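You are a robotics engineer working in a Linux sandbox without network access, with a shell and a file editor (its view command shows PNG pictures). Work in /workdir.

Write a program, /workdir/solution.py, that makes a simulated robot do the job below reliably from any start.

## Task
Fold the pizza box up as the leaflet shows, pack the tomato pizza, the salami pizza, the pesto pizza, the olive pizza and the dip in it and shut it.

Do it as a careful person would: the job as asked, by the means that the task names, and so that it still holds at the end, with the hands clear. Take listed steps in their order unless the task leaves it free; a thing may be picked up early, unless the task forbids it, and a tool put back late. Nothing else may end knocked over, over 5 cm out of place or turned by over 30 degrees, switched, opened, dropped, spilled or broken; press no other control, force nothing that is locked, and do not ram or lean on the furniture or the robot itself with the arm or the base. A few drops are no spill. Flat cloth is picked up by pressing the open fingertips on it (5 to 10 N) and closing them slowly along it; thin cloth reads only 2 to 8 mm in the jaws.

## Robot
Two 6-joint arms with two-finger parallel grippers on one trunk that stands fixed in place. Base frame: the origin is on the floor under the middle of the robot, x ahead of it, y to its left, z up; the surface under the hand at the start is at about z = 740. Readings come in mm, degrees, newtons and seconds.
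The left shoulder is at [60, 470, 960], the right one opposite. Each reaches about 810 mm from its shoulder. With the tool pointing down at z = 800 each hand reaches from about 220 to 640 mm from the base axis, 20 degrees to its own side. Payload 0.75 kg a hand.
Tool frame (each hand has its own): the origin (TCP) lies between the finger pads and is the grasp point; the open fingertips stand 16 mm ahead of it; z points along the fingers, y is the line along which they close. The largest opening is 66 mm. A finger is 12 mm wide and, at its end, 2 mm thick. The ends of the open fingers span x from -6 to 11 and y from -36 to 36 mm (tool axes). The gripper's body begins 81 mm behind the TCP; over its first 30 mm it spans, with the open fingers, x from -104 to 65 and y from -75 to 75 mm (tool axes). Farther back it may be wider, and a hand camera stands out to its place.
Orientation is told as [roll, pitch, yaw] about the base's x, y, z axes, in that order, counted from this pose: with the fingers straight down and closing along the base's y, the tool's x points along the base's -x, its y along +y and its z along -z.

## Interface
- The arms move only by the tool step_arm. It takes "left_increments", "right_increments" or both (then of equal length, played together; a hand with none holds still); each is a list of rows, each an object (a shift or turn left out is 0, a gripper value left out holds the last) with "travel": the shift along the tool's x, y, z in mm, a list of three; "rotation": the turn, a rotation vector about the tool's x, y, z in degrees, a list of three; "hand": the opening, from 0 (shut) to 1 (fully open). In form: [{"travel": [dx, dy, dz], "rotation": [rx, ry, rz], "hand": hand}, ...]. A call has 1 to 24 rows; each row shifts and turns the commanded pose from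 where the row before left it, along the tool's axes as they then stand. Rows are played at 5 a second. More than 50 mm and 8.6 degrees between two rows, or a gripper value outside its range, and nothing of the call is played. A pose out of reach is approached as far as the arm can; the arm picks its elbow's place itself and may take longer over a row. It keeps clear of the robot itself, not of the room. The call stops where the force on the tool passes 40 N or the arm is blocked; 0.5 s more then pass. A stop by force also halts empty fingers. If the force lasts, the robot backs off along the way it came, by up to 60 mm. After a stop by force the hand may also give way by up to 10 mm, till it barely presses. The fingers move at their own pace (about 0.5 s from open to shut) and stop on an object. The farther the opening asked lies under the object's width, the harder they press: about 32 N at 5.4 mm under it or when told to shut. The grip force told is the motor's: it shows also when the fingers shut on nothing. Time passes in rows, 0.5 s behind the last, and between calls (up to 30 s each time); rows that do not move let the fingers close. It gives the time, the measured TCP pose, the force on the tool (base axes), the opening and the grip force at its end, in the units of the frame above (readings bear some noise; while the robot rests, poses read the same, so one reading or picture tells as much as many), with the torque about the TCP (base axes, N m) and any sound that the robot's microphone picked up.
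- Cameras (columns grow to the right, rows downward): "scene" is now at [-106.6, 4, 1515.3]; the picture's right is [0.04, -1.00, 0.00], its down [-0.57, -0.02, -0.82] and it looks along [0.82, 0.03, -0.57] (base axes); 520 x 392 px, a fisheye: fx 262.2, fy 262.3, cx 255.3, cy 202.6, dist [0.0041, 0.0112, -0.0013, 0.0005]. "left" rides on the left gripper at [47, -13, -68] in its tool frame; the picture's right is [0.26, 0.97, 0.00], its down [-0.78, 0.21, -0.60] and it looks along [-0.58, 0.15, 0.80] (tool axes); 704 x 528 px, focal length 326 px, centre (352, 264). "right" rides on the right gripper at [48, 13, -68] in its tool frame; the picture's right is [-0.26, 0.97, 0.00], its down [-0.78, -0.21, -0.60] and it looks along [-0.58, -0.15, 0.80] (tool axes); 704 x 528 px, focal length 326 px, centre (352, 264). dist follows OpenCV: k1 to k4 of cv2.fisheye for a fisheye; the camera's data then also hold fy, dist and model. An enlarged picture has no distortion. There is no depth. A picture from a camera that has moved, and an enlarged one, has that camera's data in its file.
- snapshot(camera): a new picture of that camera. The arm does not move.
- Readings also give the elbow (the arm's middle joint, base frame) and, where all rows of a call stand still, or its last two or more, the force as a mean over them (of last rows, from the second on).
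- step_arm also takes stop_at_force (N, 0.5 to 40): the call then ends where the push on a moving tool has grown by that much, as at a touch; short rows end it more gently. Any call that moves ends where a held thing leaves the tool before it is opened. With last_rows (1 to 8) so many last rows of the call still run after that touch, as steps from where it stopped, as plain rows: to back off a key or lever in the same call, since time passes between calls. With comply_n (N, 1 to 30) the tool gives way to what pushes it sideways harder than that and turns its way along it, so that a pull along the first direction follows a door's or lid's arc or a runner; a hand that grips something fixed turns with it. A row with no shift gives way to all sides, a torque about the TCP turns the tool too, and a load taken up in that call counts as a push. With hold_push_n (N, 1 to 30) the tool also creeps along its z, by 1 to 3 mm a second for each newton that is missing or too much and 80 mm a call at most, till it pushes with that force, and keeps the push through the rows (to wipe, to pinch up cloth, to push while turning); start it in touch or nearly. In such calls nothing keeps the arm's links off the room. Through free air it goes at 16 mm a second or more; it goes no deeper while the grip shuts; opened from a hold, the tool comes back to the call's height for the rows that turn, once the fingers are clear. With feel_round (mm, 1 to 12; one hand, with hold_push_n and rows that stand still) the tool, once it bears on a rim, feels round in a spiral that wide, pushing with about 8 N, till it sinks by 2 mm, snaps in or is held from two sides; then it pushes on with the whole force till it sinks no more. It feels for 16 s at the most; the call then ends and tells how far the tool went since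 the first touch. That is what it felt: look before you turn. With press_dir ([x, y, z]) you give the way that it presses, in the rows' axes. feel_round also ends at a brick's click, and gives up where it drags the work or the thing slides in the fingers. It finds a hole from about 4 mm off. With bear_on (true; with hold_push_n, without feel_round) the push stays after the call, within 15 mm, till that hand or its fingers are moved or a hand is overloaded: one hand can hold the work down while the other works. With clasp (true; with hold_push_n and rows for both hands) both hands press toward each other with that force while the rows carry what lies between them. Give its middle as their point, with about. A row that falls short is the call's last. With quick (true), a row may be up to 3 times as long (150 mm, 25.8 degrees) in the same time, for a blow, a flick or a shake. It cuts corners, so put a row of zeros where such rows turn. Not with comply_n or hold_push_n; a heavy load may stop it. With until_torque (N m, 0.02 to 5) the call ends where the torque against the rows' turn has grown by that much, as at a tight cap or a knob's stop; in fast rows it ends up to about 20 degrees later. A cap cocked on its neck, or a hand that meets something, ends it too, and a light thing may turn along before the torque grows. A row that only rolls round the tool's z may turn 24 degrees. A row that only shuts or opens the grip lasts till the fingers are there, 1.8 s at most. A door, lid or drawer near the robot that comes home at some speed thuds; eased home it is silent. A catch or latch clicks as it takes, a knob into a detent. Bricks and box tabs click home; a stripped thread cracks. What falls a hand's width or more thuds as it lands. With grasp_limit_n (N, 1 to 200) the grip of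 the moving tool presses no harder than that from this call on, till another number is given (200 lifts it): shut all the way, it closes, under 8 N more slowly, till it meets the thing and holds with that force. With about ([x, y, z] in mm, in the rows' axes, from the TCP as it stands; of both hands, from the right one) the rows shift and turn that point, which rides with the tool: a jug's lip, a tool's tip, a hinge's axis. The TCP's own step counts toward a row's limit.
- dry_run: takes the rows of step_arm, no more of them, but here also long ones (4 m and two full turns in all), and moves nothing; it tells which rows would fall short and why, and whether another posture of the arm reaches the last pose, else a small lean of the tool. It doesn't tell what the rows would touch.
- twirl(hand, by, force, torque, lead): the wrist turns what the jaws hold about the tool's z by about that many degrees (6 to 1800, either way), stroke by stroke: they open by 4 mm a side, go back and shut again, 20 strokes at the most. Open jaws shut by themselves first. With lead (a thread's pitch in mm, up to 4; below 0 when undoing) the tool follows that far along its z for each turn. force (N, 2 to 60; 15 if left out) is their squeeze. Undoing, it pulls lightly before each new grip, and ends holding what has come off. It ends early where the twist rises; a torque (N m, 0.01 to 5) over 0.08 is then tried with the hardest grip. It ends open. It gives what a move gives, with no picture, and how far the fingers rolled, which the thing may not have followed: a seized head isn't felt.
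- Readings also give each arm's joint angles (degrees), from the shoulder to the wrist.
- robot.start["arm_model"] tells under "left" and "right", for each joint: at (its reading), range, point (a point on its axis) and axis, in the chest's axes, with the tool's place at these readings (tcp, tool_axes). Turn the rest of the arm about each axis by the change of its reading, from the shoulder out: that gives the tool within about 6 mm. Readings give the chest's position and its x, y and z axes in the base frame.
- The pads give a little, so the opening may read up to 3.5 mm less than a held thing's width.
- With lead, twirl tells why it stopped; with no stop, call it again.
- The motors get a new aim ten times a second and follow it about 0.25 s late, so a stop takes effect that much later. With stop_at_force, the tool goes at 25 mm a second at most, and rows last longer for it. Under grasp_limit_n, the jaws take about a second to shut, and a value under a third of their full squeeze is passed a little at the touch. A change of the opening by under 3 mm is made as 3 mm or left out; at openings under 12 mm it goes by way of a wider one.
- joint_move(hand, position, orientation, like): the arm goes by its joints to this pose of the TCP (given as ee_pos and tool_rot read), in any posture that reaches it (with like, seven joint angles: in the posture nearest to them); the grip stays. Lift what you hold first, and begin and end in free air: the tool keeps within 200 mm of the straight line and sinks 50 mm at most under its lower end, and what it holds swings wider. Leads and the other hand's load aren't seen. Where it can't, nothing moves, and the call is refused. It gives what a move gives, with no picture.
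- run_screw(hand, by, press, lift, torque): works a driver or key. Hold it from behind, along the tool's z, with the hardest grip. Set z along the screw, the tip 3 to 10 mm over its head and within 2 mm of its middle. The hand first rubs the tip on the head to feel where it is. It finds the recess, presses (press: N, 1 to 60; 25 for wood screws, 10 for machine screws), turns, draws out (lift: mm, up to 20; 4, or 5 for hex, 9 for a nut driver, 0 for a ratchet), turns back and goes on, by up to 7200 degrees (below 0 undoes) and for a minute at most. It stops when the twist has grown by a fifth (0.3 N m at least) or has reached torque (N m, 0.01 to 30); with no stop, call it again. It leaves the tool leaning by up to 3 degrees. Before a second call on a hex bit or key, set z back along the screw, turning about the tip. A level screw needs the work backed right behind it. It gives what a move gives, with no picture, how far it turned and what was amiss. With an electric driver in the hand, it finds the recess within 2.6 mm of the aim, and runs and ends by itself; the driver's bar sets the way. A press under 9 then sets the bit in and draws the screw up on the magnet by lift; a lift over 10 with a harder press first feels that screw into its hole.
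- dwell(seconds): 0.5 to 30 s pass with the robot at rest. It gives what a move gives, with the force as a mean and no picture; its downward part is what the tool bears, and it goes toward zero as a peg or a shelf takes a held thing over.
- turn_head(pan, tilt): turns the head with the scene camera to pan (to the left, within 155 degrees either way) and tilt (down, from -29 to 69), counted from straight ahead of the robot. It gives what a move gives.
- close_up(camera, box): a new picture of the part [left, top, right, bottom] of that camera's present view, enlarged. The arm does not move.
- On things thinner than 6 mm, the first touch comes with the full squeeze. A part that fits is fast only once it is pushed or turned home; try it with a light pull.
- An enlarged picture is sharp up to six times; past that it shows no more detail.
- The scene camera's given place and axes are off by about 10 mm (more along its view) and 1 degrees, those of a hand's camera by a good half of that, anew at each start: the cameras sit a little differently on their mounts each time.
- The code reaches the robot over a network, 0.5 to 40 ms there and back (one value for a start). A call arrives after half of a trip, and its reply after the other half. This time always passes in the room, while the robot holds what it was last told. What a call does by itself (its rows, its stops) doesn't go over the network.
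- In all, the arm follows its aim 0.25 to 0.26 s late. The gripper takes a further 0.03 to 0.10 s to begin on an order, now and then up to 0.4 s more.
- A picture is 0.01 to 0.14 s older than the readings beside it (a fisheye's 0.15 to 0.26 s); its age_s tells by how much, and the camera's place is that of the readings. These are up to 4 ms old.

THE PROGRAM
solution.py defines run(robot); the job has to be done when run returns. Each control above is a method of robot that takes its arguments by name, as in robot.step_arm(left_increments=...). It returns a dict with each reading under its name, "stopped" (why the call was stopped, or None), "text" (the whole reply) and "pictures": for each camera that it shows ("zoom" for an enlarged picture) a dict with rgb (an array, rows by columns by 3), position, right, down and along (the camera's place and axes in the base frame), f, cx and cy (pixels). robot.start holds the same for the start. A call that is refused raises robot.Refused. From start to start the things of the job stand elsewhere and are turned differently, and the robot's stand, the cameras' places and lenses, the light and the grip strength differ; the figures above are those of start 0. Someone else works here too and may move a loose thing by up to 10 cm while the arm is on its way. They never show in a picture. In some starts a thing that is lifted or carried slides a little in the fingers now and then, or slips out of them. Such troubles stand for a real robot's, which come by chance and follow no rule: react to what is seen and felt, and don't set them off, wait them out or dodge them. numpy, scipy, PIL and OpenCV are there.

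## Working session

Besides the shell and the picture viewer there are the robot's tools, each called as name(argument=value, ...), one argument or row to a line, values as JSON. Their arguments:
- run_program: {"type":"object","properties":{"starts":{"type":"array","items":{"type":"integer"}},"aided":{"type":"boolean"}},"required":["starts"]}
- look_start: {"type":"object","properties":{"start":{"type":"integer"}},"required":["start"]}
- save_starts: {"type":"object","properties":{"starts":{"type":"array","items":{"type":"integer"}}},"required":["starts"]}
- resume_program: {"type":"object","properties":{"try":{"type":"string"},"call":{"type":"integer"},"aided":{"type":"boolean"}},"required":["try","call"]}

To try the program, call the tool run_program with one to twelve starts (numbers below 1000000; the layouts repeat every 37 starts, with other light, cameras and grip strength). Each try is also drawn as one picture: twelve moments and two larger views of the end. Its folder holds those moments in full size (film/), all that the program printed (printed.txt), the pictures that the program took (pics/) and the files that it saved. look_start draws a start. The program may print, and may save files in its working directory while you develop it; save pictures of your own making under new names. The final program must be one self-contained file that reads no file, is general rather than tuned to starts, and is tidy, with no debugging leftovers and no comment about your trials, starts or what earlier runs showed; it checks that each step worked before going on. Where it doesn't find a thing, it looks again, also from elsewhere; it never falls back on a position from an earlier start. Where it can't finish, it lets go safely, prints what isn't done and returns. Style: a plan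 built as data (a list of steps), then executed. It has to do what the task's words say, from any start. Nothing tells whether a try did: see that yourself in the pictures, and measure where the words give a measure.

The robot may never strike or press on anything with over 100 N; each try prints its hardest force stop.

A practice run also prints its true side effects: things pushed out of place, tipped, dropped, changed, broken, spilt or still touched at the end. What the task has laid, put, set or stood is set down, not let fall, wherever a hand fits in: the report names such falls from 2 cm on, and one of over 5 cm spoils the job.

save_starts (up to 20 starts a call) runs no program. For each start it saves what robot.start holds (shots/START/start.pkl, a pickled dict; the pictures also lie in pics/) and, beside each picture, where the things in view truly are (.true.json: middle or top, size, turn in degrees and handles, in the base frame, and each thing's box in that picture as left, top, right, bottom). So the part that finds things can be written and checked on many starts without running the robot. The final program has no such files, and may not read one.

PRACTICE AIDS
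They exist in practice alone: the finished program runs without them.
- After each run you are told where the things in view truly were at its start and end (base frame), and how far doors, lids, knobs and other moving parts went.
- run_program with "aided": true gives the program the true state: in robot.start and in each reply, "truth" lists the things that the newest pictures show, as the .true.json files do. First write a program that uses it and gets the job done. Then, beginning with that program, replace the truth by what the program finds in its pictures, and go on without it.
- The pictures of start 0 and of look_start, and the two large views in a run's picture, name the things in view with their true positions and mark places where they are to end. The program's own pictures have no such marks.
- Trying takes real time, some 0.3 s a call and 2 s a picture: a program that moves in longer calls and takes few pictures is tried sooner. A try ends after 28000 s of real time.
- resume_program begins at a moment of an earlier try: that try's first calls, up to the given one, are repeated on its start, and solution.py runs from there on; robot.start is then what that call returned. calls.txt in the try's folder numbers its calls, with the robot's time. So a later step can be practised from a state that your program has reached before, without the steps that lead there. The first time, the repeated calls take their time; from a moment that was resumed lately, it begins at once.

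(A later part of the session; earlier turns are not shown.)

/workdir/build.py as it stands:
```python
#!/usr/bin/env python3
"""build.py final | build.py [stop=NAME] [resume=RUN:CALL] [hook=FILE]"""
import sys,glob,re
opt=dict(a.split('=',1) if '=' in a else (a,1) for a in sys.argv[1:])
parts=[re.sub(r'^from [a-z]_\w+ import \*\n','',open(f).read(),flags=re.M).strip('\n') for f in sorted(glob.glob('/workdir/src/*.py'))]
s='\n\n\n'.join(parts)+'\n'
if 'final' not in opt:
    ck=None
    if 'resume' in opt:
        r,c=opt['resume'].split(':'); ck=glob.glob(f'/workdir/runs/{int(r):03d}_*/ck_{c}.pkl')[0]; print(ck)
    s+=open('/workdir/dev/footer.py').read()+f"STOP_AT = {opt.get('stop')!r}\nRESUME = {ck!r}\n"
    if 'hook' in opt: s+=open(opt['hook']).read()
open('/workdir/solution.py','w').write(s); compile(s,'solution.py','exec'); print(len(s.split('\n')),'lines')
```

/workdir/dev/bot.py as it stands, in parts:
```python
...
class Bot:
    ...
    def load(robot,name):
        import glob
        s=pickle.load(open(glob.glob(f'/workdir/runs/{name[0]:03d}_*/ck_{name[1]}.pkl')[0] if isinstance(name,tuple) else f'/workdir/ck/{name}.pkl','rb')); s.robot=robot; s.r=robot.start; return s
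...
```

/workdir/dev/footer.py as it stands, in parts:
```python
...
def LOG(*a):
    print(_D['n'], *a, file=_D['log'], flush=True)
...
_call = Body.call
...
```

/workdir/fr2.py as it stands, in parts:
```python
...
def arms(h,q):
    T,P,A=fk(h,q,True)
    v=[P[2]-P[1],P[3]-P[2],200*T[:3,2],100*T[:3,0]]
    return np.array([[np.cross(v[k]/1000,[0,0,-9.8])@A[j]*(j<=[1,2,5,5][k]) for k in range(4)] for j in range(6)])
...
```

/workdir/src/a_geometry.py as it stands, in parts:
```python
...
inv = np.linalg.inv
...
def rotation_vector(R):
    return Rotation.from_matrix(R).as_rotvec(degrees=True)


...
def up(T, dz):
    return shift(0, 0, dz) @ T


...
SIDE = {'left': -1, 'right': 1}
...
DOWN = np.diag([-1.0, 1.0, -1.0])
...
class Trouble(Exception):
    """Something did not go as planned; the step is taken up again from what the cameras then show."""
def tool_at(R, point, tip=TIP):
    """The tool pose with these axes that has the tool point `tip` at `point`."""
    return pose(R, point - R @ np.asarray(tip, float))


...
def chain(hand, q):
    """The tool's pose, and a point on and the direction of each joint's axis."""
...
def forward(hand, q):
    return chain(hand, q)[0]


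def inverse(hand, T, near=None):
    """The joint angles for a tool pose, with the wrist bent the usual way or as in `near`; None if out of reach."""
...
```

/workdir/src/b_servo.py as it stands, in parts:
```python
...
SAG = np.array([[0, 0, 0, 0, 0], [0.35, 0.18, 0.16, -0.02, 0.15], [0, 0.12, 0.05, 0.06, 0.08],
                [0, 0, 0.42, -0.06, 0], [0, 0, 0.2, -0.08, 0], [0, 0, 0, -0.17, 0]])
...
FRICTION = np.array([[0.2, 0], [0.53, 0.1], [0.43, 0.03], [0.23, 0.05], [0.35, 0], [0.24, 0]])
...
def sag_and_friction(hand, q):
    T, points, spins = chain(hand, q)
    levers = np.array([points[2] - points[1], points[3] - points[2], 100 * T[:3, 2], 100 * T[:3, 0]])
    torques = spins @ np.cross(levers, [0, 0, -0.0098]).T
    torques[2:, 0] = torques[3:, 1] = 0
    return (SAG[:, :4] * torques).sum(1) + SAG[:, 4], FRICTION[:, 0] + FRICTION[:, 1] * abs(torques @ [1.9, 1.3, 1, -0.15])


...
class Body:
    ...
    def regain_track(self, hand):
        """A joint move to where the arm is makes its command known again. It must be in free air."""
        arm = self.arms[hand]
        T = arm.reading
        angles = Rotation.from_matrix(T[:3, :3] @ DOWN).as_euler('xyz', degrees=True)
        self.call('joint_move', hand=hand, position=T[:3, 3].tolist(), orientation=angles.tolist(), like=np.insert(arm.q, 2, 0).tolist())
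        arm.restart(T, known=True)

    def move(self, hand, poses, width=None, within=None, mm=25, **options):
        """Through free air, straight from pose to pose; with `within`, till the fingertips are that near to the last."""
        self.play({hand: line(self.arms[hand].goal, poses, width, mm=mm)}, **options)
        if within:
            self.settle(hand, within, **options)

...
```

run_program(
  starts=[2,8,0,5],
  aided=true,
)

```text
start 2: the program ran to its end; ended at 214 s after 137 calls; force stops 0; side effects: none; picture: runs/072_start2/film.png
truly, at the start (base frame, mm): pizza box middle [271.0, 4.0, 741.0], turned 1.0 degrees; tomato pizza middle [528.0, 186.0, 759.0], turned -87.0 degrees; pizza box inside top [271.0, 5.0, 743.0], turned 1.0 degrees; salami pizza middle [528.0, 88.0, 759.0], turned -92.0 degrees; pesto pizza middle [527.0, -10.0, 759.0], turned -88.0 degrees; olive pizza middle [527.0, -108.0, 759.0], turned -93.0 degrees; dip middle [527.0, -199.0, 763.0], turned -90.0 degrees; pizza box wall top middle [273.0, -141.0, 741.0], turned to -0.0 degrees (shut 90.0, open 0.0); pizza box front wall middle [273.0, -113.0, 741.0], turned to -0.0 degrees (shut 90.0, open 0.0); pizza box right front ear middle [384.0, -112.0, 741.0], turned to -0.0 degrees (shut 90.0, open 0.0); pizza box inner wall middle [274.0, -169.0, 741.0], turned to 0.0 degrees (shut 90.0, open 0.0); pizza box right side middle [382.0, 6.0, 741.0], turned to 0.0 degrees (shut 90.0, open 0.0); pizza box back wall middle [268.0, 120.0, 741.0], turned to -0.0 degrees (shut 90.0, open 0.0); pizza box right back ear middle [380.0, 122.0, 741.0], turned to 0.0 degrees (shut 90.0, open 0.0); pizza box right lid wing middle [368.0, 237.0, 741.0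], turned to 0.0 degrees (shut 90.0, open 0.0); pizza box lid middle [266.0, 232.0, 741.0], turned to 0.0 degrees (shut 90.0, open 0.0)
truly, at the end (base frame, mm): pizza box middle [271.0, 4.0, 741.0], turned 1.0 degrees; tomato pizza middle [528.0, 186.0, 759.0], turned -87.0 degrees; pizza box inside top [271.0, 5.0, 743.0], turned 1.0 degrees; salami pizza middle [528.0, 88.0, 759.0], turned -92.0 degrees; pesto pizza middle [527.0, -10.0, 759.0], turned -88.0 degrees; olive pizza middle [527.0, -108.0, 759.0], turned -93.0 degrees; dip middle [527.0, -199.0, 763.0], turned -90.0 degrees; battery barrel middle [298.0, -397.0, 783.0], turned -90.0 degrees; slim battery middle [298.0, -449.0, 769.0], turned 180.0 degrees; slim battery middle [298.0, -489.0, 769.0], turned 180.0 degrees; cell holder middle [298.0, -437.0, 753.0], turned -90.0 degrees; microphone handle middle [418.0, -407.0, 792.0], turned -90.0 degrees; pizza box lid flap middle [264.0, 339.0, 741.0], turned to 0.0 degrees (shut 90.0, open 0.0); pizza box lid middle [266.0, 232.0, 741.0], turned to 0.0 degrees (shut 90.0, open 0.0); pizza box right lid wing middle [368.0, 237.0, 741.0], turned to 0.0 degrees (shut 90.0, open 0.0); six-sided ring middle [448.0, -492.0, 744.0], turned -90.0 degrees
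truly, parts that move: pizza box wall top turns from 90 (shut) to 0 (open) degrees: -0 at the start, -0 to -0 on the way, -0 at the end; pizza box front wall turns from 90 (shut) to 0 (open) degrees: -0 at the start, -0 to -0 on the way, -0 at the end; pizza box right front ear turns from 90 (shut) to 0 (open) degrees: -0 at the start, -0 to -0 on the way, -0 at the end; pizza box inner wall turns from 90 (shut) to 0 (open) degrees: 0 at the start, 0 to 0 on the way, 0 at the end; pizza box right side turns from 90 (shut) to 0 (open) degrees: 0 at the start, 0 to 0 on the way, 0 at the end; pizza box back wall turns from 90 (shut) to 0 (open) degrees: -0 at the start, -0 to -0 on the way, -0 at the end; pizza box right back ear turns from 90 (shut) to 0 (open) degrees: 0 at the start, 0 to 0 on the way, 0 at the end; pizza box right lid wing turns from 90 (shut) to 0 (open) degrees: 0 at the start, 0 to 0 on the way, 0 at the end
find the blank and learn the robot's errors: done
calls 137 first not done: find the blank and learn the robot's errors

start 8: the program ran to its end; ended at 211 s after 137 calls; force stops 0; side effects: none; picture: runs/072_start8/film.png
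truly, at the start (base frame, mm): pizza box middle [348.0, -74.0, 741.0], turned -21.0 degrees; tomato pizza middle [605.0, 129.0, 759.0], turned -95.0 degrees; pizza box inside top [348.0, -73.0, 743.0], turned -21.0 degrees; salami pizza middle [592.0, 32.0, 759.0], turned -100.0 degrees; pesto pizza middle [579.0, -65.0, 759.0], turned -96.0 degrees; olive pizza middle [566.0, -162.0, 759.0], turned -101.0 degrees; dip middle [554.0, -252.0, 763.0], turned -98.0 degrees; pizza box lid middle [429.0, 139.0, 741.0], turned to 0.0 degrees (shut 90.0, open 0.0); pizza box left lid wing middle [335.0, 178.0, 741.0], turned to 0.0 degrees (shut 90.0, open 0.0); pizza box back wall middle [389.0, 35.0, 741.0], turned to -0.0 degrees (shut 90.0, open 0.0); pizza box left back ear middle [285.0, 74.0, 741.0], turned to 0.0 degrees (shut 90.0, open 0.0); pizza box lid flap middle [467.0, 239.0, 741.0], turned to 0.0 degrees (shut 90.0, open 0.0); pizza box right lid wing middle [525.0, 106.0, 741.0], turned to 0.0 degrees (shut 90.0, open 0.0); microphone handle middle [468.0, -457.0, 792.0], turned -90.0 degrees; pizza box right front ear middle [410.0, -224.0, 741.0], turned to -0.0 degrees (shut 90.0, open 0.0); battery barrel middle [348.0, -447.0, 783.0], turned -90.0 degrees
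truly, at the end (base frame, mm): pizza box middle [348.0, -74.0, 741.0], turned -21.0 degrees; tomato pizza middle [605.0, 129.0, 759.0], turned -95.0 degrees; pizza box inside top [348.0, -73.0, 743.0], turned -21.0 degrees; salami pizza middle [592.0, 32.0, 759.0], turned -100.0 degrees; pesto pizza middle [579.0, -65.0, 759.0], turned -96.0 degrees; olive pizza middle [566.0, -162.0, 759.0], turned -101.0 degrees; dip middle [554.0, -252.0, 763.0], turned -98.0 degrees; battery barrel middle [348.0, -447.0, 783.0], turned -90.0 degrees; slim battery middle [348.0, -499.0, 769.0], turned 180.0 degrees; cell holder middle [348.0, -487.0, 753.0], turned -90.0 degrees; slim battery middle [348.0, -539.0, 769.0], turned 180.0 degrees; microphone handle middle [468.0, -457.0, 792.0], turned -90.0 degrees; pizza box inner wall middle [286.0, -236.0, 741.0], turned to 0.0 degrees (shut 90.0, open 0.0); pizza box wall top middle [296.0, -210.0, 741.0], turned to -0.0 degrees (shut 90.0, open 0.0); pizza box front wall middle [306.0, -183.0, 741.0], turned to -0.0 degrees (shut 90.0, open 0.0); pizza box right front ear middle [410.0, -224.0, 741.0], turned to -0.0 degrees (shut 90.0, open 0.0)
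truly, parts that move: pizza box lid turns from 90 (shut) to 0 (open) degrees: 0 at the start, 0 to 0 on the way, 0 at the end; pizza box left lid wing turns from 90 (shut) to 0 (open) degrees: 0 at the start, 0 to 0 on the way, 0 at the end; pizza box back wall turns from 90 (shut) to 0 (open) degrees: -0 at the start, -0 to -0 on the way, -0 at the end; pizza box left back ear turns from 90 (shut) to 0 (open) degrees: 0 at the start, 0 to 0 on the way, 0 at the end; pizza box lid flap turns from 90 (shut) to 0 (open) degrees: 0 at the start, 0 to 0 on the way, 0 at the end; pizza box right lid wing turns from 90 (shut) to 0 (open) degrees: 0 at the start, 0 to 0 on the way, 0 at the end; pizza box right front ear turns from 90 (shut) to 0 (open) degrees: -0 at the start, -0 to -0 on the way, -0 at the end; pizza box inner wall turns from 90 (shut) to 0 (open) degrees: 0 at the start, 0 to 0 on the way, 0 at the end
find the blank and learn the robot's errors: done
calls 137 first not done: find the blank and learn the robot's errors

start 0: the program ran to its end; ended at 213 s after 137 calls; force stops 0; side effects: none; picture: runs/072_start0/film.png
truly, at the start (base frame, mm): pizza box middle [361.0, -110.0, 741.0], turned -4.0 degrees; tomato pizza middle [613.0, 162.0, 759.0], turned -91.0 degrees; pizza box inside top [361.0, -108.0, 743.0], turned -4.0 degrees; salami pizza middle [606.0, 64.0, 759.0], turned -96.0 degrees; pesto pizza middle [599.0, -34.0, 759.0], turned -92.0 degrees; olive pizza middle [592.0, -131.0, 759.0], turned -97.0 degrees; dip middle [586.0, -222.0, 763.0], turned -94.0 degrees; pizza box lid middle [378.0, 118.0, 741.0], turned to 0.0 degrees (shut 90.0, open 0.0); pizza box left lid wing middle [277.0, 129.0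, 741.0], turned to 0.0 degrees (shut 90.0, open 0.0); pizza box front wall middle [352.0, -226.0, 741.0], turned to -0.0 degrees (shut 90.0, open 0.0); pizza box left side middle [250.0, -101.0, 741.0], turned to 0.0 degrees (shut 90.0, open 0.0); pizza box back wall middle [370.0, 7.0, 741.0], turned to -0.0 degrees (shut 90.0, open 0.0); pizza box left front ear middle [241.0, -218.0, 741.0], turned to -0.0 degrees (shut 90.0, open 0.0); pizza box wall top middle [350.0, -254.0, 741.0], turned to -0.0 degrees (shut 90.0, open 0.0); pizza box left back ear middle [259.0, 15.0, 741.0], turned to 0.0 degrees (shut 90.0, open 0.0); pizza box lid flap middle [387.0, 225.0, 741.0], turned to 0.0 degrees (shut 90.0, open 0.0)
truly, at the end (base frame, mm): pizza box middle [361.0, -110.0, 741.0], turned -4.0 degrees; tomato pizza middle [613.0, 162.0, 759.0], turned -91.0 degrees; pizza box inside top [361.0, -108.0, 743.0], turned -4.0 degrees; salami pizza middle [606.0, 64.0, 759.0], turned -96.0 degrees; pesto pizza middle [599.0, -34.0, 759.0], turned -92.0 degrees; olive pizza middle [592.0, -131.0, 759.0], turned -97.0 degrees; dip middle [586.0, -222.0, 763.0], turned -94.0 degrees; battery barrel middle [348.0, -447.0, 783.0], turned -90.0 degrees; slim battery middle [348.0, -499.0, 769.0], turned 180.0 degrees; cell holder middle [348.0, -487.0, 753.0], turned -90.0 degrees; slim battery middle [348.0, -539.0, 769.0], turned 180.0 degrees; pizza box inner wall middle [348.0, -282.0, 741.0], turned to 0.0 degrees (shut 90.0, open 0.0); microphone handle middle [468.0, -457.0, 792.0], turned -90.0 degrees; pizza box wall top middle [350.0, -254.0, 741.0], turned to -0.0 degrees (shut 90.0, open 0.0); pizza box left front ear middle [241.0, -218.0, 741.0], turned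 to -0.0 degrees (shut 90.0, open 0.0); pizza box front wall middle [352.0, -226.0, 741.0], turned to -0.0 degrees (shut 90.0, open 0.0)
truly, parts that move: pizza box lid turns from 90 (shut) to 0 (open) degrees: 0 at the start, 0 to 0 on the way, 0 at the end; pizza box left lid wing turns from 90 (shut) to 0 (open) degrees: 0 at the start, 0 to 0 on the way, 0 at the end; pizza box front wall turns from 90 (shut) to 0 (open) degrees: -0 at the start, -0 to -0 on the way, -0 at the end; pizza box left side turns from 90 (shut) to 0 (open) degrees: 0 at the start, 0 to 0 on the way, 0 at the end; pizza box back wall turns from 90 (shut) to 0 (open) degrees: -0 at the start, -0 to -0 on the way, -0 at the end; pizza box left front ear turns from 90 (shut) to 0 (open) degrees: -0 at the start, -0 to -0 on the way, -0 at the end; pizza box wall top turns from 90 (shut) to 0 (open) degrees: -0 at the start, -0 to -0 on the way, -0 at the end; pizza box left back ear turns from 90 (shut) to 0 (open) degrees: 0 at the start, 0 to 0 on the way, 0 at the end
find the blank and learn the robot's errors: done
calls 137 first not done: find the blank and learn the robot's errors

start 5: the program ran to its end; ended at 211 s after 137 calls; force stops 0; side effects: none; picture: runs/072_start5/film.png
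truly, at the start (base frame, mm): pizza box middle [291.0, -103.0, 741.0], turned -3.0 degrees; tomato pizza middle [563.0, 164.0, 759.0], turned -88.0 degrees; pizza box inside top [291.0, -102.0, 743.0], turned -3.0 degrees; salami pizza middle [560.0, 66.0, 759.0], turned -93.0 degrees; pesto pizza middle [558.0, -32.0, 759.0], turned -89.0 degrees; olive pizza middle [556.0, -130.0, 759.0], turned -94.0 degrees; dip middle [553.0, -221.0, 763.0], turned -91.0 degrees; pizza box lid middle [304.0, 124.0, 741.0], turned to 0.0 degrees (shut 90.0, open 0.0); pizza box right lid wing middle [405.0, 122.0, 741.0], turned to 0.0 degrees (shut 90.0, open 0.0); pizza box back wall middle [298.0, 13.0, 741.0], turned to -0.0 degrees (shut 90.0, open 0.0); pizza box right back ear middle [409.0, 6.0, 741.0], turned to 0.0 degrees (shut 90.0, open 0.0); pizza box front wall middle [284.0, -220.0, 741.0], turned to -0.0 degrees (shut 90.0, open 0.0); pizza box lid flap middle [310.0, 231.0, 741.0], turned to 0.0 degrees (shut 90.0, open 0.0); pizza box right side middle [403.0, -110.0, 741.0], turned to 0.0 degrees (shut 90.0, open 0.0); pizza box wall top middle [283.0, -248.0, 741.0], turned to -0.0 degrees (shut 90.0, open 0.0); pizza box right front ear middle [396.0, -227.0, 741.0], turned to -0.0 degrees (shut 90.0, open 0.0)
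truly, at the end (base frame, mm): pizza box middle [291.0, -103.0, 741.0], turned -3.0 degrees; tomato pizza middle [563.0, 164.0, 759.0], turned -88.0 degrees; pizza box inside top [291.0, -102.0, 743.0], turned -3.0 degrees; salami pizza middle [560.0, 66.0, 759.0], turned -93.0 degrees; pesto pizza middle [558.0, -32.0, 759.0], turned -89.0 degrees; olive pizza middle [556.0, -130.0, 759.0], turned -94.0 degrees; dip middle [553.0, -221.0, 763.0], turned -91.0 degrees; battery barrel middle [298.0, -497.0, 783.0], turned -90.0 degrees; slim battery middle [298.0, -549.0, 769.0], turned 180.0 degrees; microphone handle middle [418.0, -507.0, 792.0], turned -90.0 degrees; cell holder middle [298.0, -537.0, 753.0], turned -90.0 degrees; pizza box inner wall middle [281.0, -276.0, 741.0], turned to 0.0 degrees (shut 90.0, open 0.0); pizza box wall top middle [283.0, -248.0, 741.0], turned to -0.0 degrees (shut 90.0, open 0.0); slim battery middle [298.0, -589.0, 769.0], turned 180.0 degrees; pizza box front wall middle [284.0, -220.0, 741.0], turned to -0.0 degrees (shut 90.0, open 0.0); pizza box lid flap middle [310.0, 231.0, 741.0], turned to 0.0 degrees (shut 90.0, open 0.0)
truly, parts that move: pizza box lid turns from 90 (shut) to 0 (open) degrees: 0 at the start, 0 to 0 on the way, 0 at the end; pizza box right lid wing turns from 90 (shut) to 0 (open) degrees: 0 at the start, 0 to 0 on the way, 0 at the end; pizza box back wall turns from 90 (shut) to 0 (open) degrees: -0 at the start, -0 to -0 on the way, -0 at the end; pizza box right back ear turns from 90 (shut) to 0 (open) degrees: 0 at the start, 0 to 0 on the way, 0 at the end; pizza box front wall turns from 90 (shut) to 0 (open) degrees: -0 at the start, -0 to -0 on the way, -0 at the end; pizza box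 lid flap turns from 90 (shut) to 0 (open) degrees: 0 at the start, 0 to 0 on the way, 0 at the end; pizza box right side turns from 90 (shut) to 0 (open) degrees: 0 at the start, 0 to 0 on the way, 0 at the end; pizza box wall top turns from 90 (shut) to 0 (open) degrees: -0 at the start, -0 to -0 on the way, -0 at the end
find the blank and learn the robot's errors: done
calls 137 first not done: find the blank and learn the robot's errors
```

```bash
cd /workdir; cat > t12.py <<'EOF'
import sys,pickle;sys.path.insert(0,'src')
from b_servo import *
np.set_printoptions(precision=2,suppress=True,linewidth=200)
def tq(h,q):
    T, points, spins = chain(h, q)
    levers = np.array([points[2] - points[1], points[3] - points[2], 100 * T[:3, 2], 100 * T[:3, 0]])
    t = spins @ np.cross(levers, [0, 0, -0.0098]).T
    t[2:, 0] = t[3:, 1] = 0
    return t
D={(s,h):[r for r in pickle.load(open(f'runs/072_start{s}/id.pkl','rb')) if r['h']==h] for s in (2,8,0,5) for h in SIDE}
if __name__=='__main__':
  for j in range(6):
    print('joint',j+1)
    for (s,h),R in D.items():
        R=[r for r in R if abs(r['sense'][j])>0.99]
        y=np.array([(r['aimed']+r['ahead']-r['q'])[j] for r in R]); sf=np.array([sag_and_friction(h,r['q']) for r in R])[:,:,j]; sn=np.array([r['sense'][j] for r in R]); kind=np.array([r['kind'] for r in R])
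        X=np.c_[np.ones(len(R)),-sf[:,0],sn*sf[:,1]]; lam=np.diag([0.5,0.3,0.1]); p=np.linalg.lstsq(np.vstack([X,lam]),np.r_[y,lam@[0,1,1]],rcond=None)[0]; res=y-X@p
        print(' ',s,h[0],p,'rms',np.array([np.sqrt(np.mean(res[kind==k]**2)) for k in('travel','slow','small')]),'along',np.array([np.mean((res*sn)[kind==k]) for k in('travel','slow','small')]))
EOF
python3 t12.py
```

```text
joint 1
  2 l [-0.08  1.    0.7 ] rms [0.09 0.08 0.1 ] along [ 0.04 -0.05  0.01]
  2 r [-0.01  1.    0.69] rms [0.07 0.1  0.11] along [-0.01 -0.08  0.03]
  8 l [-0.06  1.    0.89] rms [0.05 0.07 0.09] along [ 0.03 -0.04  0.  ]
  8 r [-0.03  1.    0.77] rms [0.07 0.11 0.08] along [ 0.   -0.06  0.02]
  0 l [-0.02  1.    0.77] rms [0.06 0.09 0.1 ] along [ 0.01 -0.07  0.02]
  0 r [-0.06  1.    0.59] rms [0.09 0.11 0.1 ] along [ 0.03 -0.05  0.01]
  5 l [-0.03  1.    0.83] rms [0.2  0.15 0.14] along [ 0.   -0.06  0.02]
  5 r [-0.01  1.    0.41] rms [0.1  0.11 0.1 ] along [-0.02 -0.07  0.03]
joint 2
  2 l [0.28 1.26 0.96] rms [0.25 0.14 0.15] along [-0.07  0.04  0.01]
  2 r [0.12 1.04 0.9 ] rms [0.26 0.14 0.19] along [-0.19  0.06  0.03]
  8 l [-0.27  0.8   1.  ] rms [0.13 0.13 0.18] along [-0.02  0.04 -0.  ]
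  8 r [0.19 1.14 0.89] rms [0.17 0.1  0.12] along [-0.13  0.02  0.03]
  0 l [0.25 1.28 0.98] rms [0.19 0.16 0.18] along [-0.06  0.06  0.  ]
  0 r [0.12 1.06 1.  ] rms [0.13 0.19 0.13] along [-0.04  0.01  0.01]
  5 l [-0.08  1.03  0.91] rms [0.19 0.16 0.18] along [ 0.07  0.01 -0.03]
  5 r [-0.09  0.94  0.87] rms [0.38 0.23 0.27] along [-0.17  0.01  0.05]
joint 3
  2 l [-0.64 -0.95  0.65] rms [0.36 0.23 0.38] along [ 0.07 -0.05 -0.  ]
  2 r [-0.22  0.46  0.56] rms [0.23 0.28 0.32] along [-0.   -0.04  0.02]
  8 l [0.19 1.61 0.6 ] rms [0.28 0.22 0.24] along [ 0.1  -0.03 -0.02]
  8 r [-0.21  0.45  0.82] rms [0.21 0.24 0.25] along [-0.06 -0.05  0.04]
  0 l [-0.34 -0.4   0.81] rms [0.35 0.29 0.29] along [-0.06 -0.06  0.04]
  0 r [-0.05  1.01  0.89] rms [0.2  0.32 0.17] along [ 0.02 -0.01 -0.01]
  5 l [0.16 1.03 0.83] rms [0.4  0.3  0.32] along [ 0.19 -0.08 -0.04]
  5 r [0.18 1.44 0.8 ] rms [0.56 0.38 0.37] along [-0.09 -0.03  0.04]
joint 4
  2 l [0.03 1.08 0.43] rms [0.17 0.32 0.26] along [ 0.09 -0.18  0.02]
  2 r [0.08 0.87 0.72] rms [0.12 0.2  0.16] along [-0.01 -0.04  0.02]
  8 l [0.06 0.79 0.5 ] rms [0.13 0.15 0.22] along [ 0.05  0.03 -0.03]
  8 r [0.08 0.95 0.47] rms [0.14 0.21 0.13] along [ 0.03 -0.08  0.01]
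  0 l [-0.    1.19  0.34] rms [0.18 0.21 0.19] along [ 0.01  0.03 -0.02]
  0 r [0.09 1.   0.65] rms [0.12 0.2  0.15] along [-0.03 -0.04  0.02]
  5 l [0.03 1.06 0.63] rms [0.14 0.13 0.26] along [ 0.05 -0.   -0.02]
  5 r [0.12 0.89 0.67] rms [0.15 0.22 0.17] along [-0.01 -0.06  0.02]
joint 5
  2 l [-0.13  0.42  0.32] rms [0.29 0.24 0.3 ] along [ 0.08  0.04 -0.04]
  2 r [-0.01  1.03  0.77] rms [0.17 0.22 0.22] along [-0.03  0.02  0.  ]
  8 l [0.03 0.82 0.77] rms [0.21 0.19 0.22] along [ 0.09 -0.04 -0.02]
  8 r [0.08 0.84 0.57] rms [0.11 0.24 0.21] along [-0.06 -0.03  0.03]
  0 l [-0.14 -0.15  0.74] rms [0.27 0.24 0.27] along [ 0.04 -0.01 -0.01]
  0 r [0.01 1.68 0.58] rms [0.18 0.26 0.17] along [ 0.    0.06 -0.02]
  5 l [-0.04  0.56  0.63] rms [0.32 0.29 0.26] along [ 0.07 -0.02 -0.02]
  5 r [0.05 1.11 0.47] rms [0.31 0.28 0.25] along [ 0.03 -0.04  0.  ]
joint 6
  2 l [-0.11  1.6   0.41] rms [0.23 0.27 0.29] along [ 0.09 -0.12  0.01]
  2 r [0.03 0.71 0.69] rms [0.14 0.24 0.21] along [ 0.09 -0.1   0.  ]
  8 l [-0.04  0.63  0.42] rms [0.18 0.21 0.25] along [ 0.11  0.04 -0.05]
  8 r [-0.02  0.2   0.54] rms [0.15 0.25 0.17] along [ 0.04 -0.06  0.01]
  0 l [-0.03  1.43  0.51] rms [0.21 0.26 0.23] along [ 0.12  0.06 -0.06]
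  0 r [-0.08  0.34  0.74] rms [0.23 0.23 0.19] along [ 0.06  0.02 -0.03]
  5 l [-0.11  0.85  0.85] rms [0.32 0.19 0.27] along [ 0.08  0.01 -0.03]
  5 r [0.01 0.35 0.27] rms [0.18 0.27 0.23] along [-0.02  0.04 -0.01]
```

```bash
cd /workdir; cat > t13.py <<'EOF'
from t12 import *
import matplotlib; matplotlib.use('Agg'); import matplotlib.pyplot as plt
fig,ax=plt.subplots(6,3,figsize=(18,12))
for c,key in enumerate([(2,'left'),(2,'right'),(5,'right')]):
    R=D[key]
    for j in range(6):
        y=np.array([(r['aimed']+r['ahead']-r['q'])[j] for r in R]); sn=np.array([r['sense'][j] for r in R]); a=np.array([r['ahead'][j] for r in R])
        ax[j,c].scatter(range(len(R)),y,c=sn,cmap='coolwarm',s=25); ax[j,c].plot(a,'k_'); ax[j,c].grid(axis='y')
        for k in range(0,60,5): ax[j,c].axvline(k-0.5,c='gray',lw=0.5)
plt.tight_layout(); plt.savefig('m.png',dpi=80)
EOF
python3 t13.py
```

```text
Traceback (most recent call last):
  File "/workdir/t13.py", line 2, in <module>
    import matplotlib; matplotlib.use('Agg'); import matplotlib.pyplot as plt
    ^^^^^^^^^^^^^^^^^
ModuleNotFoundError: No module named 'matplotlib'
```

View /workdir/m.png

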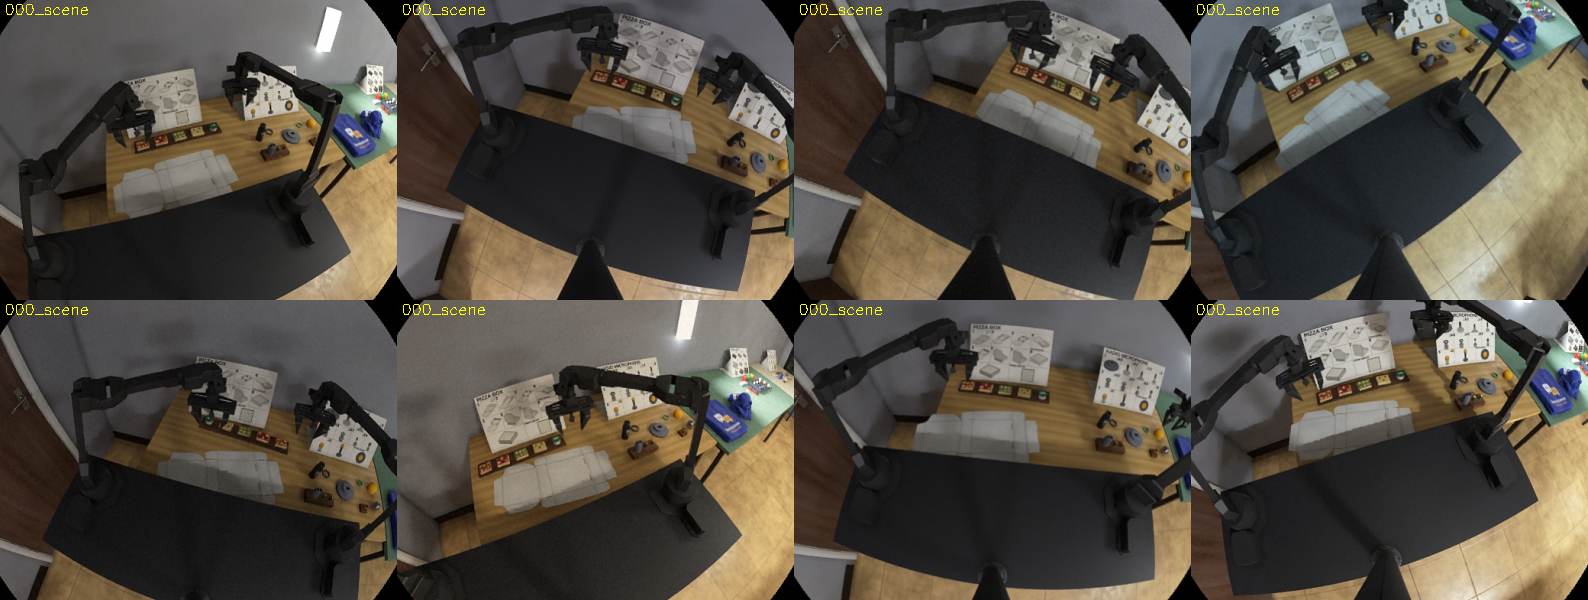

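```bash
cd /workdir; cat > t13.py <<'EOF'
from t12 import *
for key in [(2,'right'),(5,'right')]:
    R=D[key]
    for p in range(0,8):
        G=R[5*p:5*p+5]; T=forward(key[1],G[1]['q']); print(T[:3,3].round(),G[1]['q'].round())
        print('   ',' | '.join(' '.join(f"{'+' if r['sense'][j]>0.99 else '-' if r['sense'][j]<-0.99 else '?'}{100*(r['aimed']+r['ahead']-r['q'])[j]:.0f}".replace('--','-m').replace('+-','+m') for r in G[1:]) for j in range(6)))
EOF
python3 t13.py
```

```text
[ 343. -199.  823.] [ 40.  15. 122.  15.  29.  28.]
    +17 -m5 -m22 -m17 | +m4 +m18 -m196 -m195 | +3 +m4 -m53 +12 | +m5 -m46 +56 -m30 | -m46 +45 +m7 -m34 | -12 -27 +m9 -m11
[ 461. -170.  825.] [ 32.  31.  93.  16.  44. -68.]
    -1 +32 +29 +31 | +m33 -m254 -m244 -m243 | +18 -m86 -m94 +5 | +10 +42 +m6 +31 | -m55 -m17 +66 -m26 | -22 +38 +52 +46
[454. -66. 828.] [ 51.  57.  43. -16.  85. 143.]
    +6 -m10 -m12 +24 | +m2 +m27 -m325 -m307 | +m76 -m98 -m16 -41 | -m5 -m13 -m26 +1 | -31 +41 +m4 -m60 | +m13 -m14 -10 +43
[418. -45. 850.] [52. 40. 71. -8. 59. 56.]
    +6 -m26 +12 -m20 | +m18 +m15 -m273 -m271 | +m1 -m95 +9 +4 | -m18 +16 -m25 -m36 | -m58 +23 -m53 -m42 | +2 -m10 -m10 -m6
[ 395. -162.  838.] [30. 29. 98. 36. 56. 99.]
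    -m10 -m8 +18 -m19 | +m12 -m219 +m0 -m215 | +33 -m71 -m92 +m22 | +70 +33 +45 +31 | -m51 +14 -m13 +28 | -m50 +17 -m29 +38
[ 375. -152.  833.] [ 42.  38.  79.   7.  78. 130.]
    +6 -m11 -m1 -9 | +m16 +m15 -m257 +m30 | +m4 -m88 +m2 -m76 | +29 +8 +18 -m24 | -m8 +38 +45 -m7 | -m31 -4 +53 -25
[ 390. -177.  859.] [ 43.  36.  77.  -4.  85. 134.]
    +3 -m31 +4 -m22 | +m11 -m242 +14 -m219 | +m6 -m91 +m40 -m117 | -m15 +25 +30 +17 | -m24 -m16 -14 +50 | +6 -m32 +25 -m41
[378. -46. 840.] [ 37.  50.  66.  47.  80. -68.]
    -m9 +26 +19 -m5 | +2 -m243 +m16 -m259 | +m52 -m101 -m59 +3 | +60 -32 -25 +44 | -m12 +33 +25 +m21 | -m5 +31 +3 +3
[ 344. -197.  823.] [ 40.  15. 122.  15.  29.  27.]
    +13 -m27 -5 -11 | +m31 +m27 -m229 -m213 | +35 +33 -m47 +27 | +m38 -m9 +6 -m54 | -m14 +10 +m2 -m4 | -64 -m43 +17 -45
[ 463. -169.  825.] [ 32.  32.  92.  16.  44. -68.]
    -3 +m3 +3 +12 | +m72 -m268 -m282 -m258 | +84 -m36 -m8 +53 | +22 +44 +57 +23 | -m76 -m37 +m34 -m47 | -m9 +m43 +m14 +25
[454. -64. 828.] [ 51.  57.  42. -16.  86. 143.]
    +5 -m18 -m2 +12 | +m27 +m28 -m282 -m255 | +m11 -m122 -m103 -m128 | -m19 -m25 -m34 +2 | -m3 +41 +20 -47 | +6 -m35 -8 +m10
[418. -45. 849.] [52. 40. 72. -8. 58. 56.]
    +5 -m6 +18 -m18 | +10 +m19 -m289 -m294 | +m74 -m119 +23 +36 | -m24 +17 -m26 -m28 | -48 +53 -m34 -m29 | +30 -m4 -5 -2
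[ 395. -162.  837.] [30. 29. 99. 36. 55. 99.]
    -m10 -m18 +20 -m26 | +m11 -m209 +m42 -m268 | +m3 -m78 -m68 +50 | +57 +67 +14 +32 | -6 +m3 -5 +31 | -m44 +m9 -3 +32
[ 375. -150.  832.] [ 42.  38.  79.   7.  78. 130.]
    +m4 -m21 -m22 -m22 | +m48 +m34 -m270 +m81 | +37 -m83 +39 -5 | +22 +26 +27 -19 | -m24 +48 +21 -m34 | -m30 -m14 +25 -m27
[ 390. -175.  858.] [ 43.  37.  76.  -4.  85. 134.]
    +m13 -7 +4 -m14 | +m25 -m242 +m5 -m281 | +2 -m85 +3 -m3 | -m21 +22 +30 +22 | -3 -m21 -4 +m30 | +14 -7 +28 -m24
[379. -45. 839.] [ 37.  50.  66.  47.  80. -68.]
    -m10 +0 +12 -m24 | +m18 -m257 +m56 -m331 | +m32 -m89 -m17 +47 | +53 -25 -7 +70 | -14 +33 +6 +m12 | -8 +m24 +m8 +m39
```

```bash
cd /workdir; cat > hook_id.py <<'EOF'
def HOOK(cell):
    h='right'; a=cell.arms[h]; np.set_printoptions(precision=2,suppress=True,linewidth=220)
    cell.regain_track(h)
    T=tool_at(DOWN,[430,-90,850]); cell.move(h,[up(T,60)]); cell.move(h,[T],mm=12)
    qc=inverse(h,a.command); q0=a.q.copy(); sag,fr=sag_and_friction(h,q0); LOG('sag',sag,'fr',fr)
    def raw(qs,tag):
        rows=[]
        for q in qs:
            B=forward(h,q); s=inv(a.command)@B; a.command=B; rows.append({'travel':s[:3,3].tolist(),'rotation':rotation_vector(s[:3,:3]).tolist()})
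        r=_call(cell,'step_arm',right_increments=rows); LOG(tag,'cmd',qs[-1]+sag-q0,'q',a.q-q0,np.delete(r['right_joint angles'],2)-q0.round(1))
    for i in range(3): raw([qc]*3,'still')
    mid=a.q-sag
    for i in range(3): raw([mid]*3,'mid')
    for k in range(1,15): raw([mid+fr*0.12*k],'ramp')
    for k in range(3): raw([mid+fr*0.12*14]*8,'still')
    for k in range(4):
        s=(-1)**(k+1); q1=inverse(h,a.command); q2=mid+s*(fr+0.5); raw(list(np.linspace(q1,q2,7)[1:]),'slow6')
    for k in range(4):
        s=(-1)**(k+1); raw([mid+s*(fr+0.5)],'step')
    raise Trouble('done')
EOF
./build.py hook=hook_id.py
```

```text
1758 lines
```

run_program(
  starts=[5],
  aided=true,
)

```text
start 5: the program ran to its end; ended at 35 s after 31 calls; force stops 0; side effects: none; picture: runs/073_start5/film.png
truly, at the start (base frame, mm): pizza box middle [291.0, -103.0, 741.0], turned -3.0 degrees; tomato pizza middle [563.0, 164.0, 759.0], turned -88.0 degrees; pizza box inside top [291.0, -102.0, 743.0], turned -3.0 degrees; salami pizza middle [560.0, 66.0, 759.0], turned -93.0 degrees; pesto pizza middle [558.0, -32.0, 759.0], turned -89.0 degrees; olive pizza middle [556.0, -130.0, 759.0], turned -94.0 degrees; dip middle [553.0, -221.0, 763.0], turned -91.0 degrees; pizza box lid middle [304.0, 124.0, 741.0], turned to 0.0 degrees (shut 90.0, open 0.0); pizza box right lid wing middle [405.0, 122.0, 741.0], turned to 0.0 degrees (shut 90.0, open 0.0); pizza box back wall middle [298.0, 13.0, 741.0], turned to -0.0 degrees (shut 90.0, open 0.0); pizza box right back ear middle [409.0, 6.0, 741.0], turned to 0.0 degrees (shut 90.0, open 0.0); pizza box front wall middle [284.0, -220.0, 741.0], turned to -0.0 degrees (shut 90.0, open 0.0); pizza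 box lid flap middle [310.0, 231.0, 741.0], turned to 0.0 degrees (shut 90.0, open 0.0); pizza box right side middle [403.0, -110.0, 741.0], turned to 0.0 degrees (shut 90.0, open 0.0); pizza box wall top middle [283.0, -248.0, 741.0], turned to -0.0 degrees (shut 90.0, open 0.0); pizza box right front ear middle [396.0, -227.0, 741.0], turned to -0.0 degrees (shut 90.0, open 0.0)
truly, at the end (base frame, mm): pizza box middle [291.0, -103.0, 741.0], turned -3.0 degrees; tomato pizza middle [563.0, 164.0, 759.0], turned -88.0 degrees; pizza box inside top [291.0, -102.0, 743.0], turned -3.0 degrees; salami pizza middle [560.0, 66.0, 759.0], turned -93.0 degrees; pesto pizza middle [558.0, -32.0, 759.0], turned -89.0 degrees; olive pizza middle [556.0, -130.0, 759.0], turned -94.0 degrees; dip middle [553.0, -221.0, 763.0], turned -91.0 degrees; pizza box right side middle [403.0, -110.0, 741.0], turned to 0.0 degrees (shut 90.0, open 0.0); pizza box right back ear middle [409.0, 6.0, 741.0], turned to 0.0 degrees (shut 90.0, open 0.0); pizza box right front ear middle [396.0, -227.0, 741.0], turned to -0.0 degrees (shut 90.0, open 0.0); serving board middle [566.0, -26.0, 745.0], turned -91.0 degrees; pizza box back wall middle [298.0, 13.0, 741.0], turned to -0.0 degrees (shut 90.0, open 0.0); pizza box front wall middle [284.0, -220.0, 741.0], turned to -0.0 degrees (shut 90.0, open 0.0); pizza box wall top middle [283.0, -248.0, 741.0], turned to -0.0 degrees (shut 90.0, open 0.0); pizza box right lid wing middle [405.0, 122.0, 741.0], turned to 0.0 degrees (shut 90.0, open 0.0); pizza box inner wall middle [281.0, -276.0, 741.0], turned to 0.0 degrees (shut 90.0, open 0.0)
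truly, parts that move: pizza box lid turns from 90 (shut) to 0 (open) degrees: 0 at the start, 0 to 0 on the way, 0 at the end; pizza box right lid wing turns from 90 (shut) to 0 (open) degrees: 0 at the start, 0 to 0 on the way, 0 at the end; pizza box back wall turns from 90 (shut) to 0 (open) degrees: -0 at the start, -0 to -0 on the way, -0 at the end; pizza box right back ear turns from 90 (shut) to 0 (open) degrees: 0 at the start, 0 to 0 on the way, 0 at the end; pizza box front wall turns from 90 (shut) to 0 (open) degrees: -0 at the start, -0 to -0 on the way, -0 at the end; pizza box lid flap turns from 90 (shut) to 0 (open) degrees: 0 at the start, 0 to 0 on the way, 0 at the end; pizza box right side turns from 90 (shut) to 0 (open) degrees: 0 at the start, 0 to 0 on the way, 0 at the end; pizza box wall top turns from 90 (shut) to 0 (open) degrees: -0 at the start, -0 to -0 on the way, -0 at the end
find the blank and learn the robot's errors: step_arm was refused: row 1 steps farther than a row can; nothing moved
calls 3 first not done: find the blank and learn the robot's errors
```

```bash
cd /workdir; cut -c1-150 runs/073_start5/log.txt | sed 's/\] \[.*//' 
```

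```text
2 HOOK r:e[-0.93 -1.82 -0.6 ] F[-4. -5. -2.] w66.0 g0.1 box291,-103,741,-3,0 
3 HOOK r:e[ 0.43 -1.8  -2.3 ] F[1. 1. 0.] w66.0 g0.0  
3 sag [ 0.    1.51  0.38  0.04  0.05 -0.  ] fr [0.2  1.36 0.54 0.24 0.35 0.24]
3 still cmd [-0.15  1.31  0.17  0.15 -0.08  0.03] q [-0.05  0.16 -0.15  0.    0.13 -0.05
3 still cmd [-0.15  1.31  0.17  0.15 -0.08  0.03] q [-0.04  0.13 -0.03  0.    0.03 -0.04
3 still cmd [-0.15  1.31  0.17  0.15 -0.08  0.03] q [-0.02  0.1   0.12  0.   -0.08  0.08
3 mid cmd [-0.02  0.1   0.12  0.   -0.08  0.08] q [ 0.08  0.11  0.09 -0.15 -0.06  0.22
3 mid cmd [-0.02  0.1   0.12  0.   -0.08  0.08] q [ 0.08  0.11  0.09 -0.15 -0.06  0.22
3 mid cmd [-0.02  0.1   0.12  0.   -0.08  0.08] q [ 0.1   0.11  0.08 -0.15 -0.04  0.24
3 ramp cmd [ 0.    0.26  0.19  0.03 -0.03  0.11] q [ 0.1   0.12  0.15 -0.15 -0.27  0.14
3 ramp cmd [0.03 0.42 0.25 0.06 0.01 0.14] q [ 0.11  0.09  0.21 -0.15 -0.16  0.15
3 ramp cmd [0.05 0.59 0.32 0.09 0.05 0.16] q [ 0.11  0.11  0.18 -0.15 -0.14  0.16
3 ramp cmd [0.07 0.75 0.38 0.11 0.09 0.19] q [ 0.11  0.06  0.22 -0.15 -0.14  0.16
3 ramp cmd [0.1  0.91 0.45 0.14 0.13 0.22] q [ 0.1   0.13  0.21  0.   -0.06  0.2 
3 ramp cmd [0.12 1.08 0.51 0.17 0.18 0.25] q [ 0.12  0.13  0.44  0.   -0.15  0.21
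3 ramp cmd [0.15 1.24 0.58 0.2  0.22 0.28] q [ 0.09  0.16  0.58  0.15 -0.18  0.14
3 ramp cmd [0.17 1.4  0.64 0.23 0.26 0.31] q [ 0.09  0.16  0.7   0.08 -0.08  0.17
3 ramp cmd [0.19 1.57 0.71 0.25 0.3  0.34] q [0.08 0.54 0.8  0.09 0.43 0.14
3 ramp cmd [0.22 1.73 0.77 0.28 0.34 0.37] q [0.09 0.51 0.83 0.16 0.21 0.13
3 ramp cmd [0.24 1.89 0.84 0.31 0.39 0.39] q [0.1  0.63 0.85 0.23 0.15 0.12
3 ramp cmd [0.27 2.05 0.9  0.34 0.43 0.42] q [0.09 0.8  0.99 0.24 0.41 0.2 
3 ramp cmd [0.29 2.22 0.97 0.37 0.47 0.45] q [0.09 0.94 0.91 0.24 0.48 0.2 
3 ramp cmd [0.31 2.38 1.03 0.4  0.51 0.48] q [0.15 1.06 1.04 0.17 0.16 0.28
3 still cmd [0.31 2.38 1.03 0.4  0.51 0.48] q [0.16 1.32 1.06 0.25 0.52 0.15
3 still cmd [0.31 2.38 1.03 0.4  0.51 0.48] q [0.18 1.33 1.06 0.25 0.5  0.17
3 still cmd [0.31 2.38 1.03 0.4  0.51 0.48] q [0.22 1.43 0.92 0.18 0.62 0.23
3 slow6 cmd [-0.72 -1.76 -0.92 -0.73 -0.93 -0.66] q [-0.6  -0.51 -0.49 -0.64 -0.92 -0.73
3 slow6 cmd [0.68 1.96 1.16 0.74 0.77 0.82] q [0.64 0.87 0.49 0.62 0.62 0.55
3 slow6 cmd [-0.72 -1.76 -0.92 -0.73 -0.93 -0.66] q [-0.44 -0.53 -0.55 -0.72 -0.77 -0.56
3 slow6 cmd [0.68 1.96 1.16 0.74 0.77 0.82] q [0.33 0.64 0.73 0.61 0.74 0.24
3 END box291,-103,741,-3,0
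```

```bash
cd /workdir; cat > t14.py <<'EOF'
from t12 import *
np.set_printoptions(precision=3,suppress=True,linewidth=200)
for j in range(6):
    X=[];Y=[];K=[];G=[]
    for i,((s,h),R) in enumerate(D.items()):
        for r in R:
            if abs(r['sense'][j])>0.99 and r['kind']!='travel':
                t=tq(h,r['q'])[j]; load=abs(t@[1.9,1.3,1,-0.15]); sn=r['sense'][j]
                X.append([*-t,-1,sn,sn*load]); Y.append((r['aimed']+r['ahead']-r['q'])[j]); K.append(r['kind']); G.append(i)
    X,Y,K,G=map(np.array,(X,Y,K,G)); p0=np.r_[SAG[j],FRICTION[j]]; lam=np.diag([1,1,1,1,1,0.3,1.])
    p=np.linalg.lstsq(np.vstack([X,lam]),np.r_[Y,lam@p0],rcond=None)[0]; res=Y-X@p
    print(j+1,p,'rms',res.std().round(3),'\n   bias',np.array([res[G==g].mean() for g in range(8)]),'\n   fric',np.array([(res*X[:,5])[G==g].mean() for g in range(8)]),'\n   rms ',np.array([res[G==g].std() for g in range(8)]))
EOF
python3 t14.py
```

```text
1 [0.    0.    0.    0.    0.04  0.138 0.   ] rms 0.11 
   bias [-0.036  0.021 -0.014  0.013  0.016 -0.033  0.005  0.027] 
   fric [-0.015  0.001  0.029  0.016  0.018 -0.028  0.03  -0.05 ] 
   rms  [0.093 0.111 0.088 0.089 0.096 0.105 0.145 0.117]
2 [ 0.309  0.331  0.334 -0.03  -0.125  0.454  0.101] rms 0.192 
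   bias [-0.032  0.081  0.077  0.009 -0.093  0.067 -0.081 -0.022] 
   fric [ 0.017 -0.014  0.095 -0.051  0.025  0.083 -0.085 -0.07 ] 
   rms  [0.143 0.168 0.194 0.12  0.188 0.155 0.19  0.258]
3 [ 0.    -0.025 -0.175  0.023  0.412  0.67  -0.081] rms 0.322 
   bias [ 0.056 -0.056 -0.148 -0.031  0.153 -0.084  0.092  0.011] 
   fric [-0.055 -0.112 -0.103  0.043  0.087  0.06   0.031  0.05 ] 
   rms  [0.365 0.32  0.254 0.245 0.312 0.222 0.331 0.38 ]
4 [ 0.     0.     0.44  -0.008 -0.058  0.102  0.106] rms 0.204 
   bias [-0.02   0.011  0.015 -0.012 -0.043  0.026 -0.021  0.041] 
   fric [-0.043  0.039 -0.02  -0.03  -0.04   0.035  0.017  0.038] 
   rms  [0.27  0.177 0.212 0.153 0.2   0.166 0.235 0.187]
5 [ 0.     0.     0.345 -0.033  0.021  0.172  0.122] rms 0.256 
   bias [-0.093 -0.024  0.066  0.082 -0.091  0.022 -0.012  0.05 ] 
   fric [-0.105  0.072  0.051 -0.01   0.052 -0.006  0.006 -0.061] 
   rms  [0.292 0.233 0.204 0.21  0.277 0.202 0.281 0.263]
6 [ 0.     0.     0.    -0.148  0.051  0.115 -0.027] rms 0.247 
   bias [-0.069  0.076  0.003  0.051  0.012 -0.029 -0.095  0.05 ] 
   fric [-0.036  0.024 -0.042  0.005 -0.023  0.048  0.073 -0.049] 
   rms  [0.291 0.214 0.246 0.204 0.246 0.211 0.257 0.246]
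```

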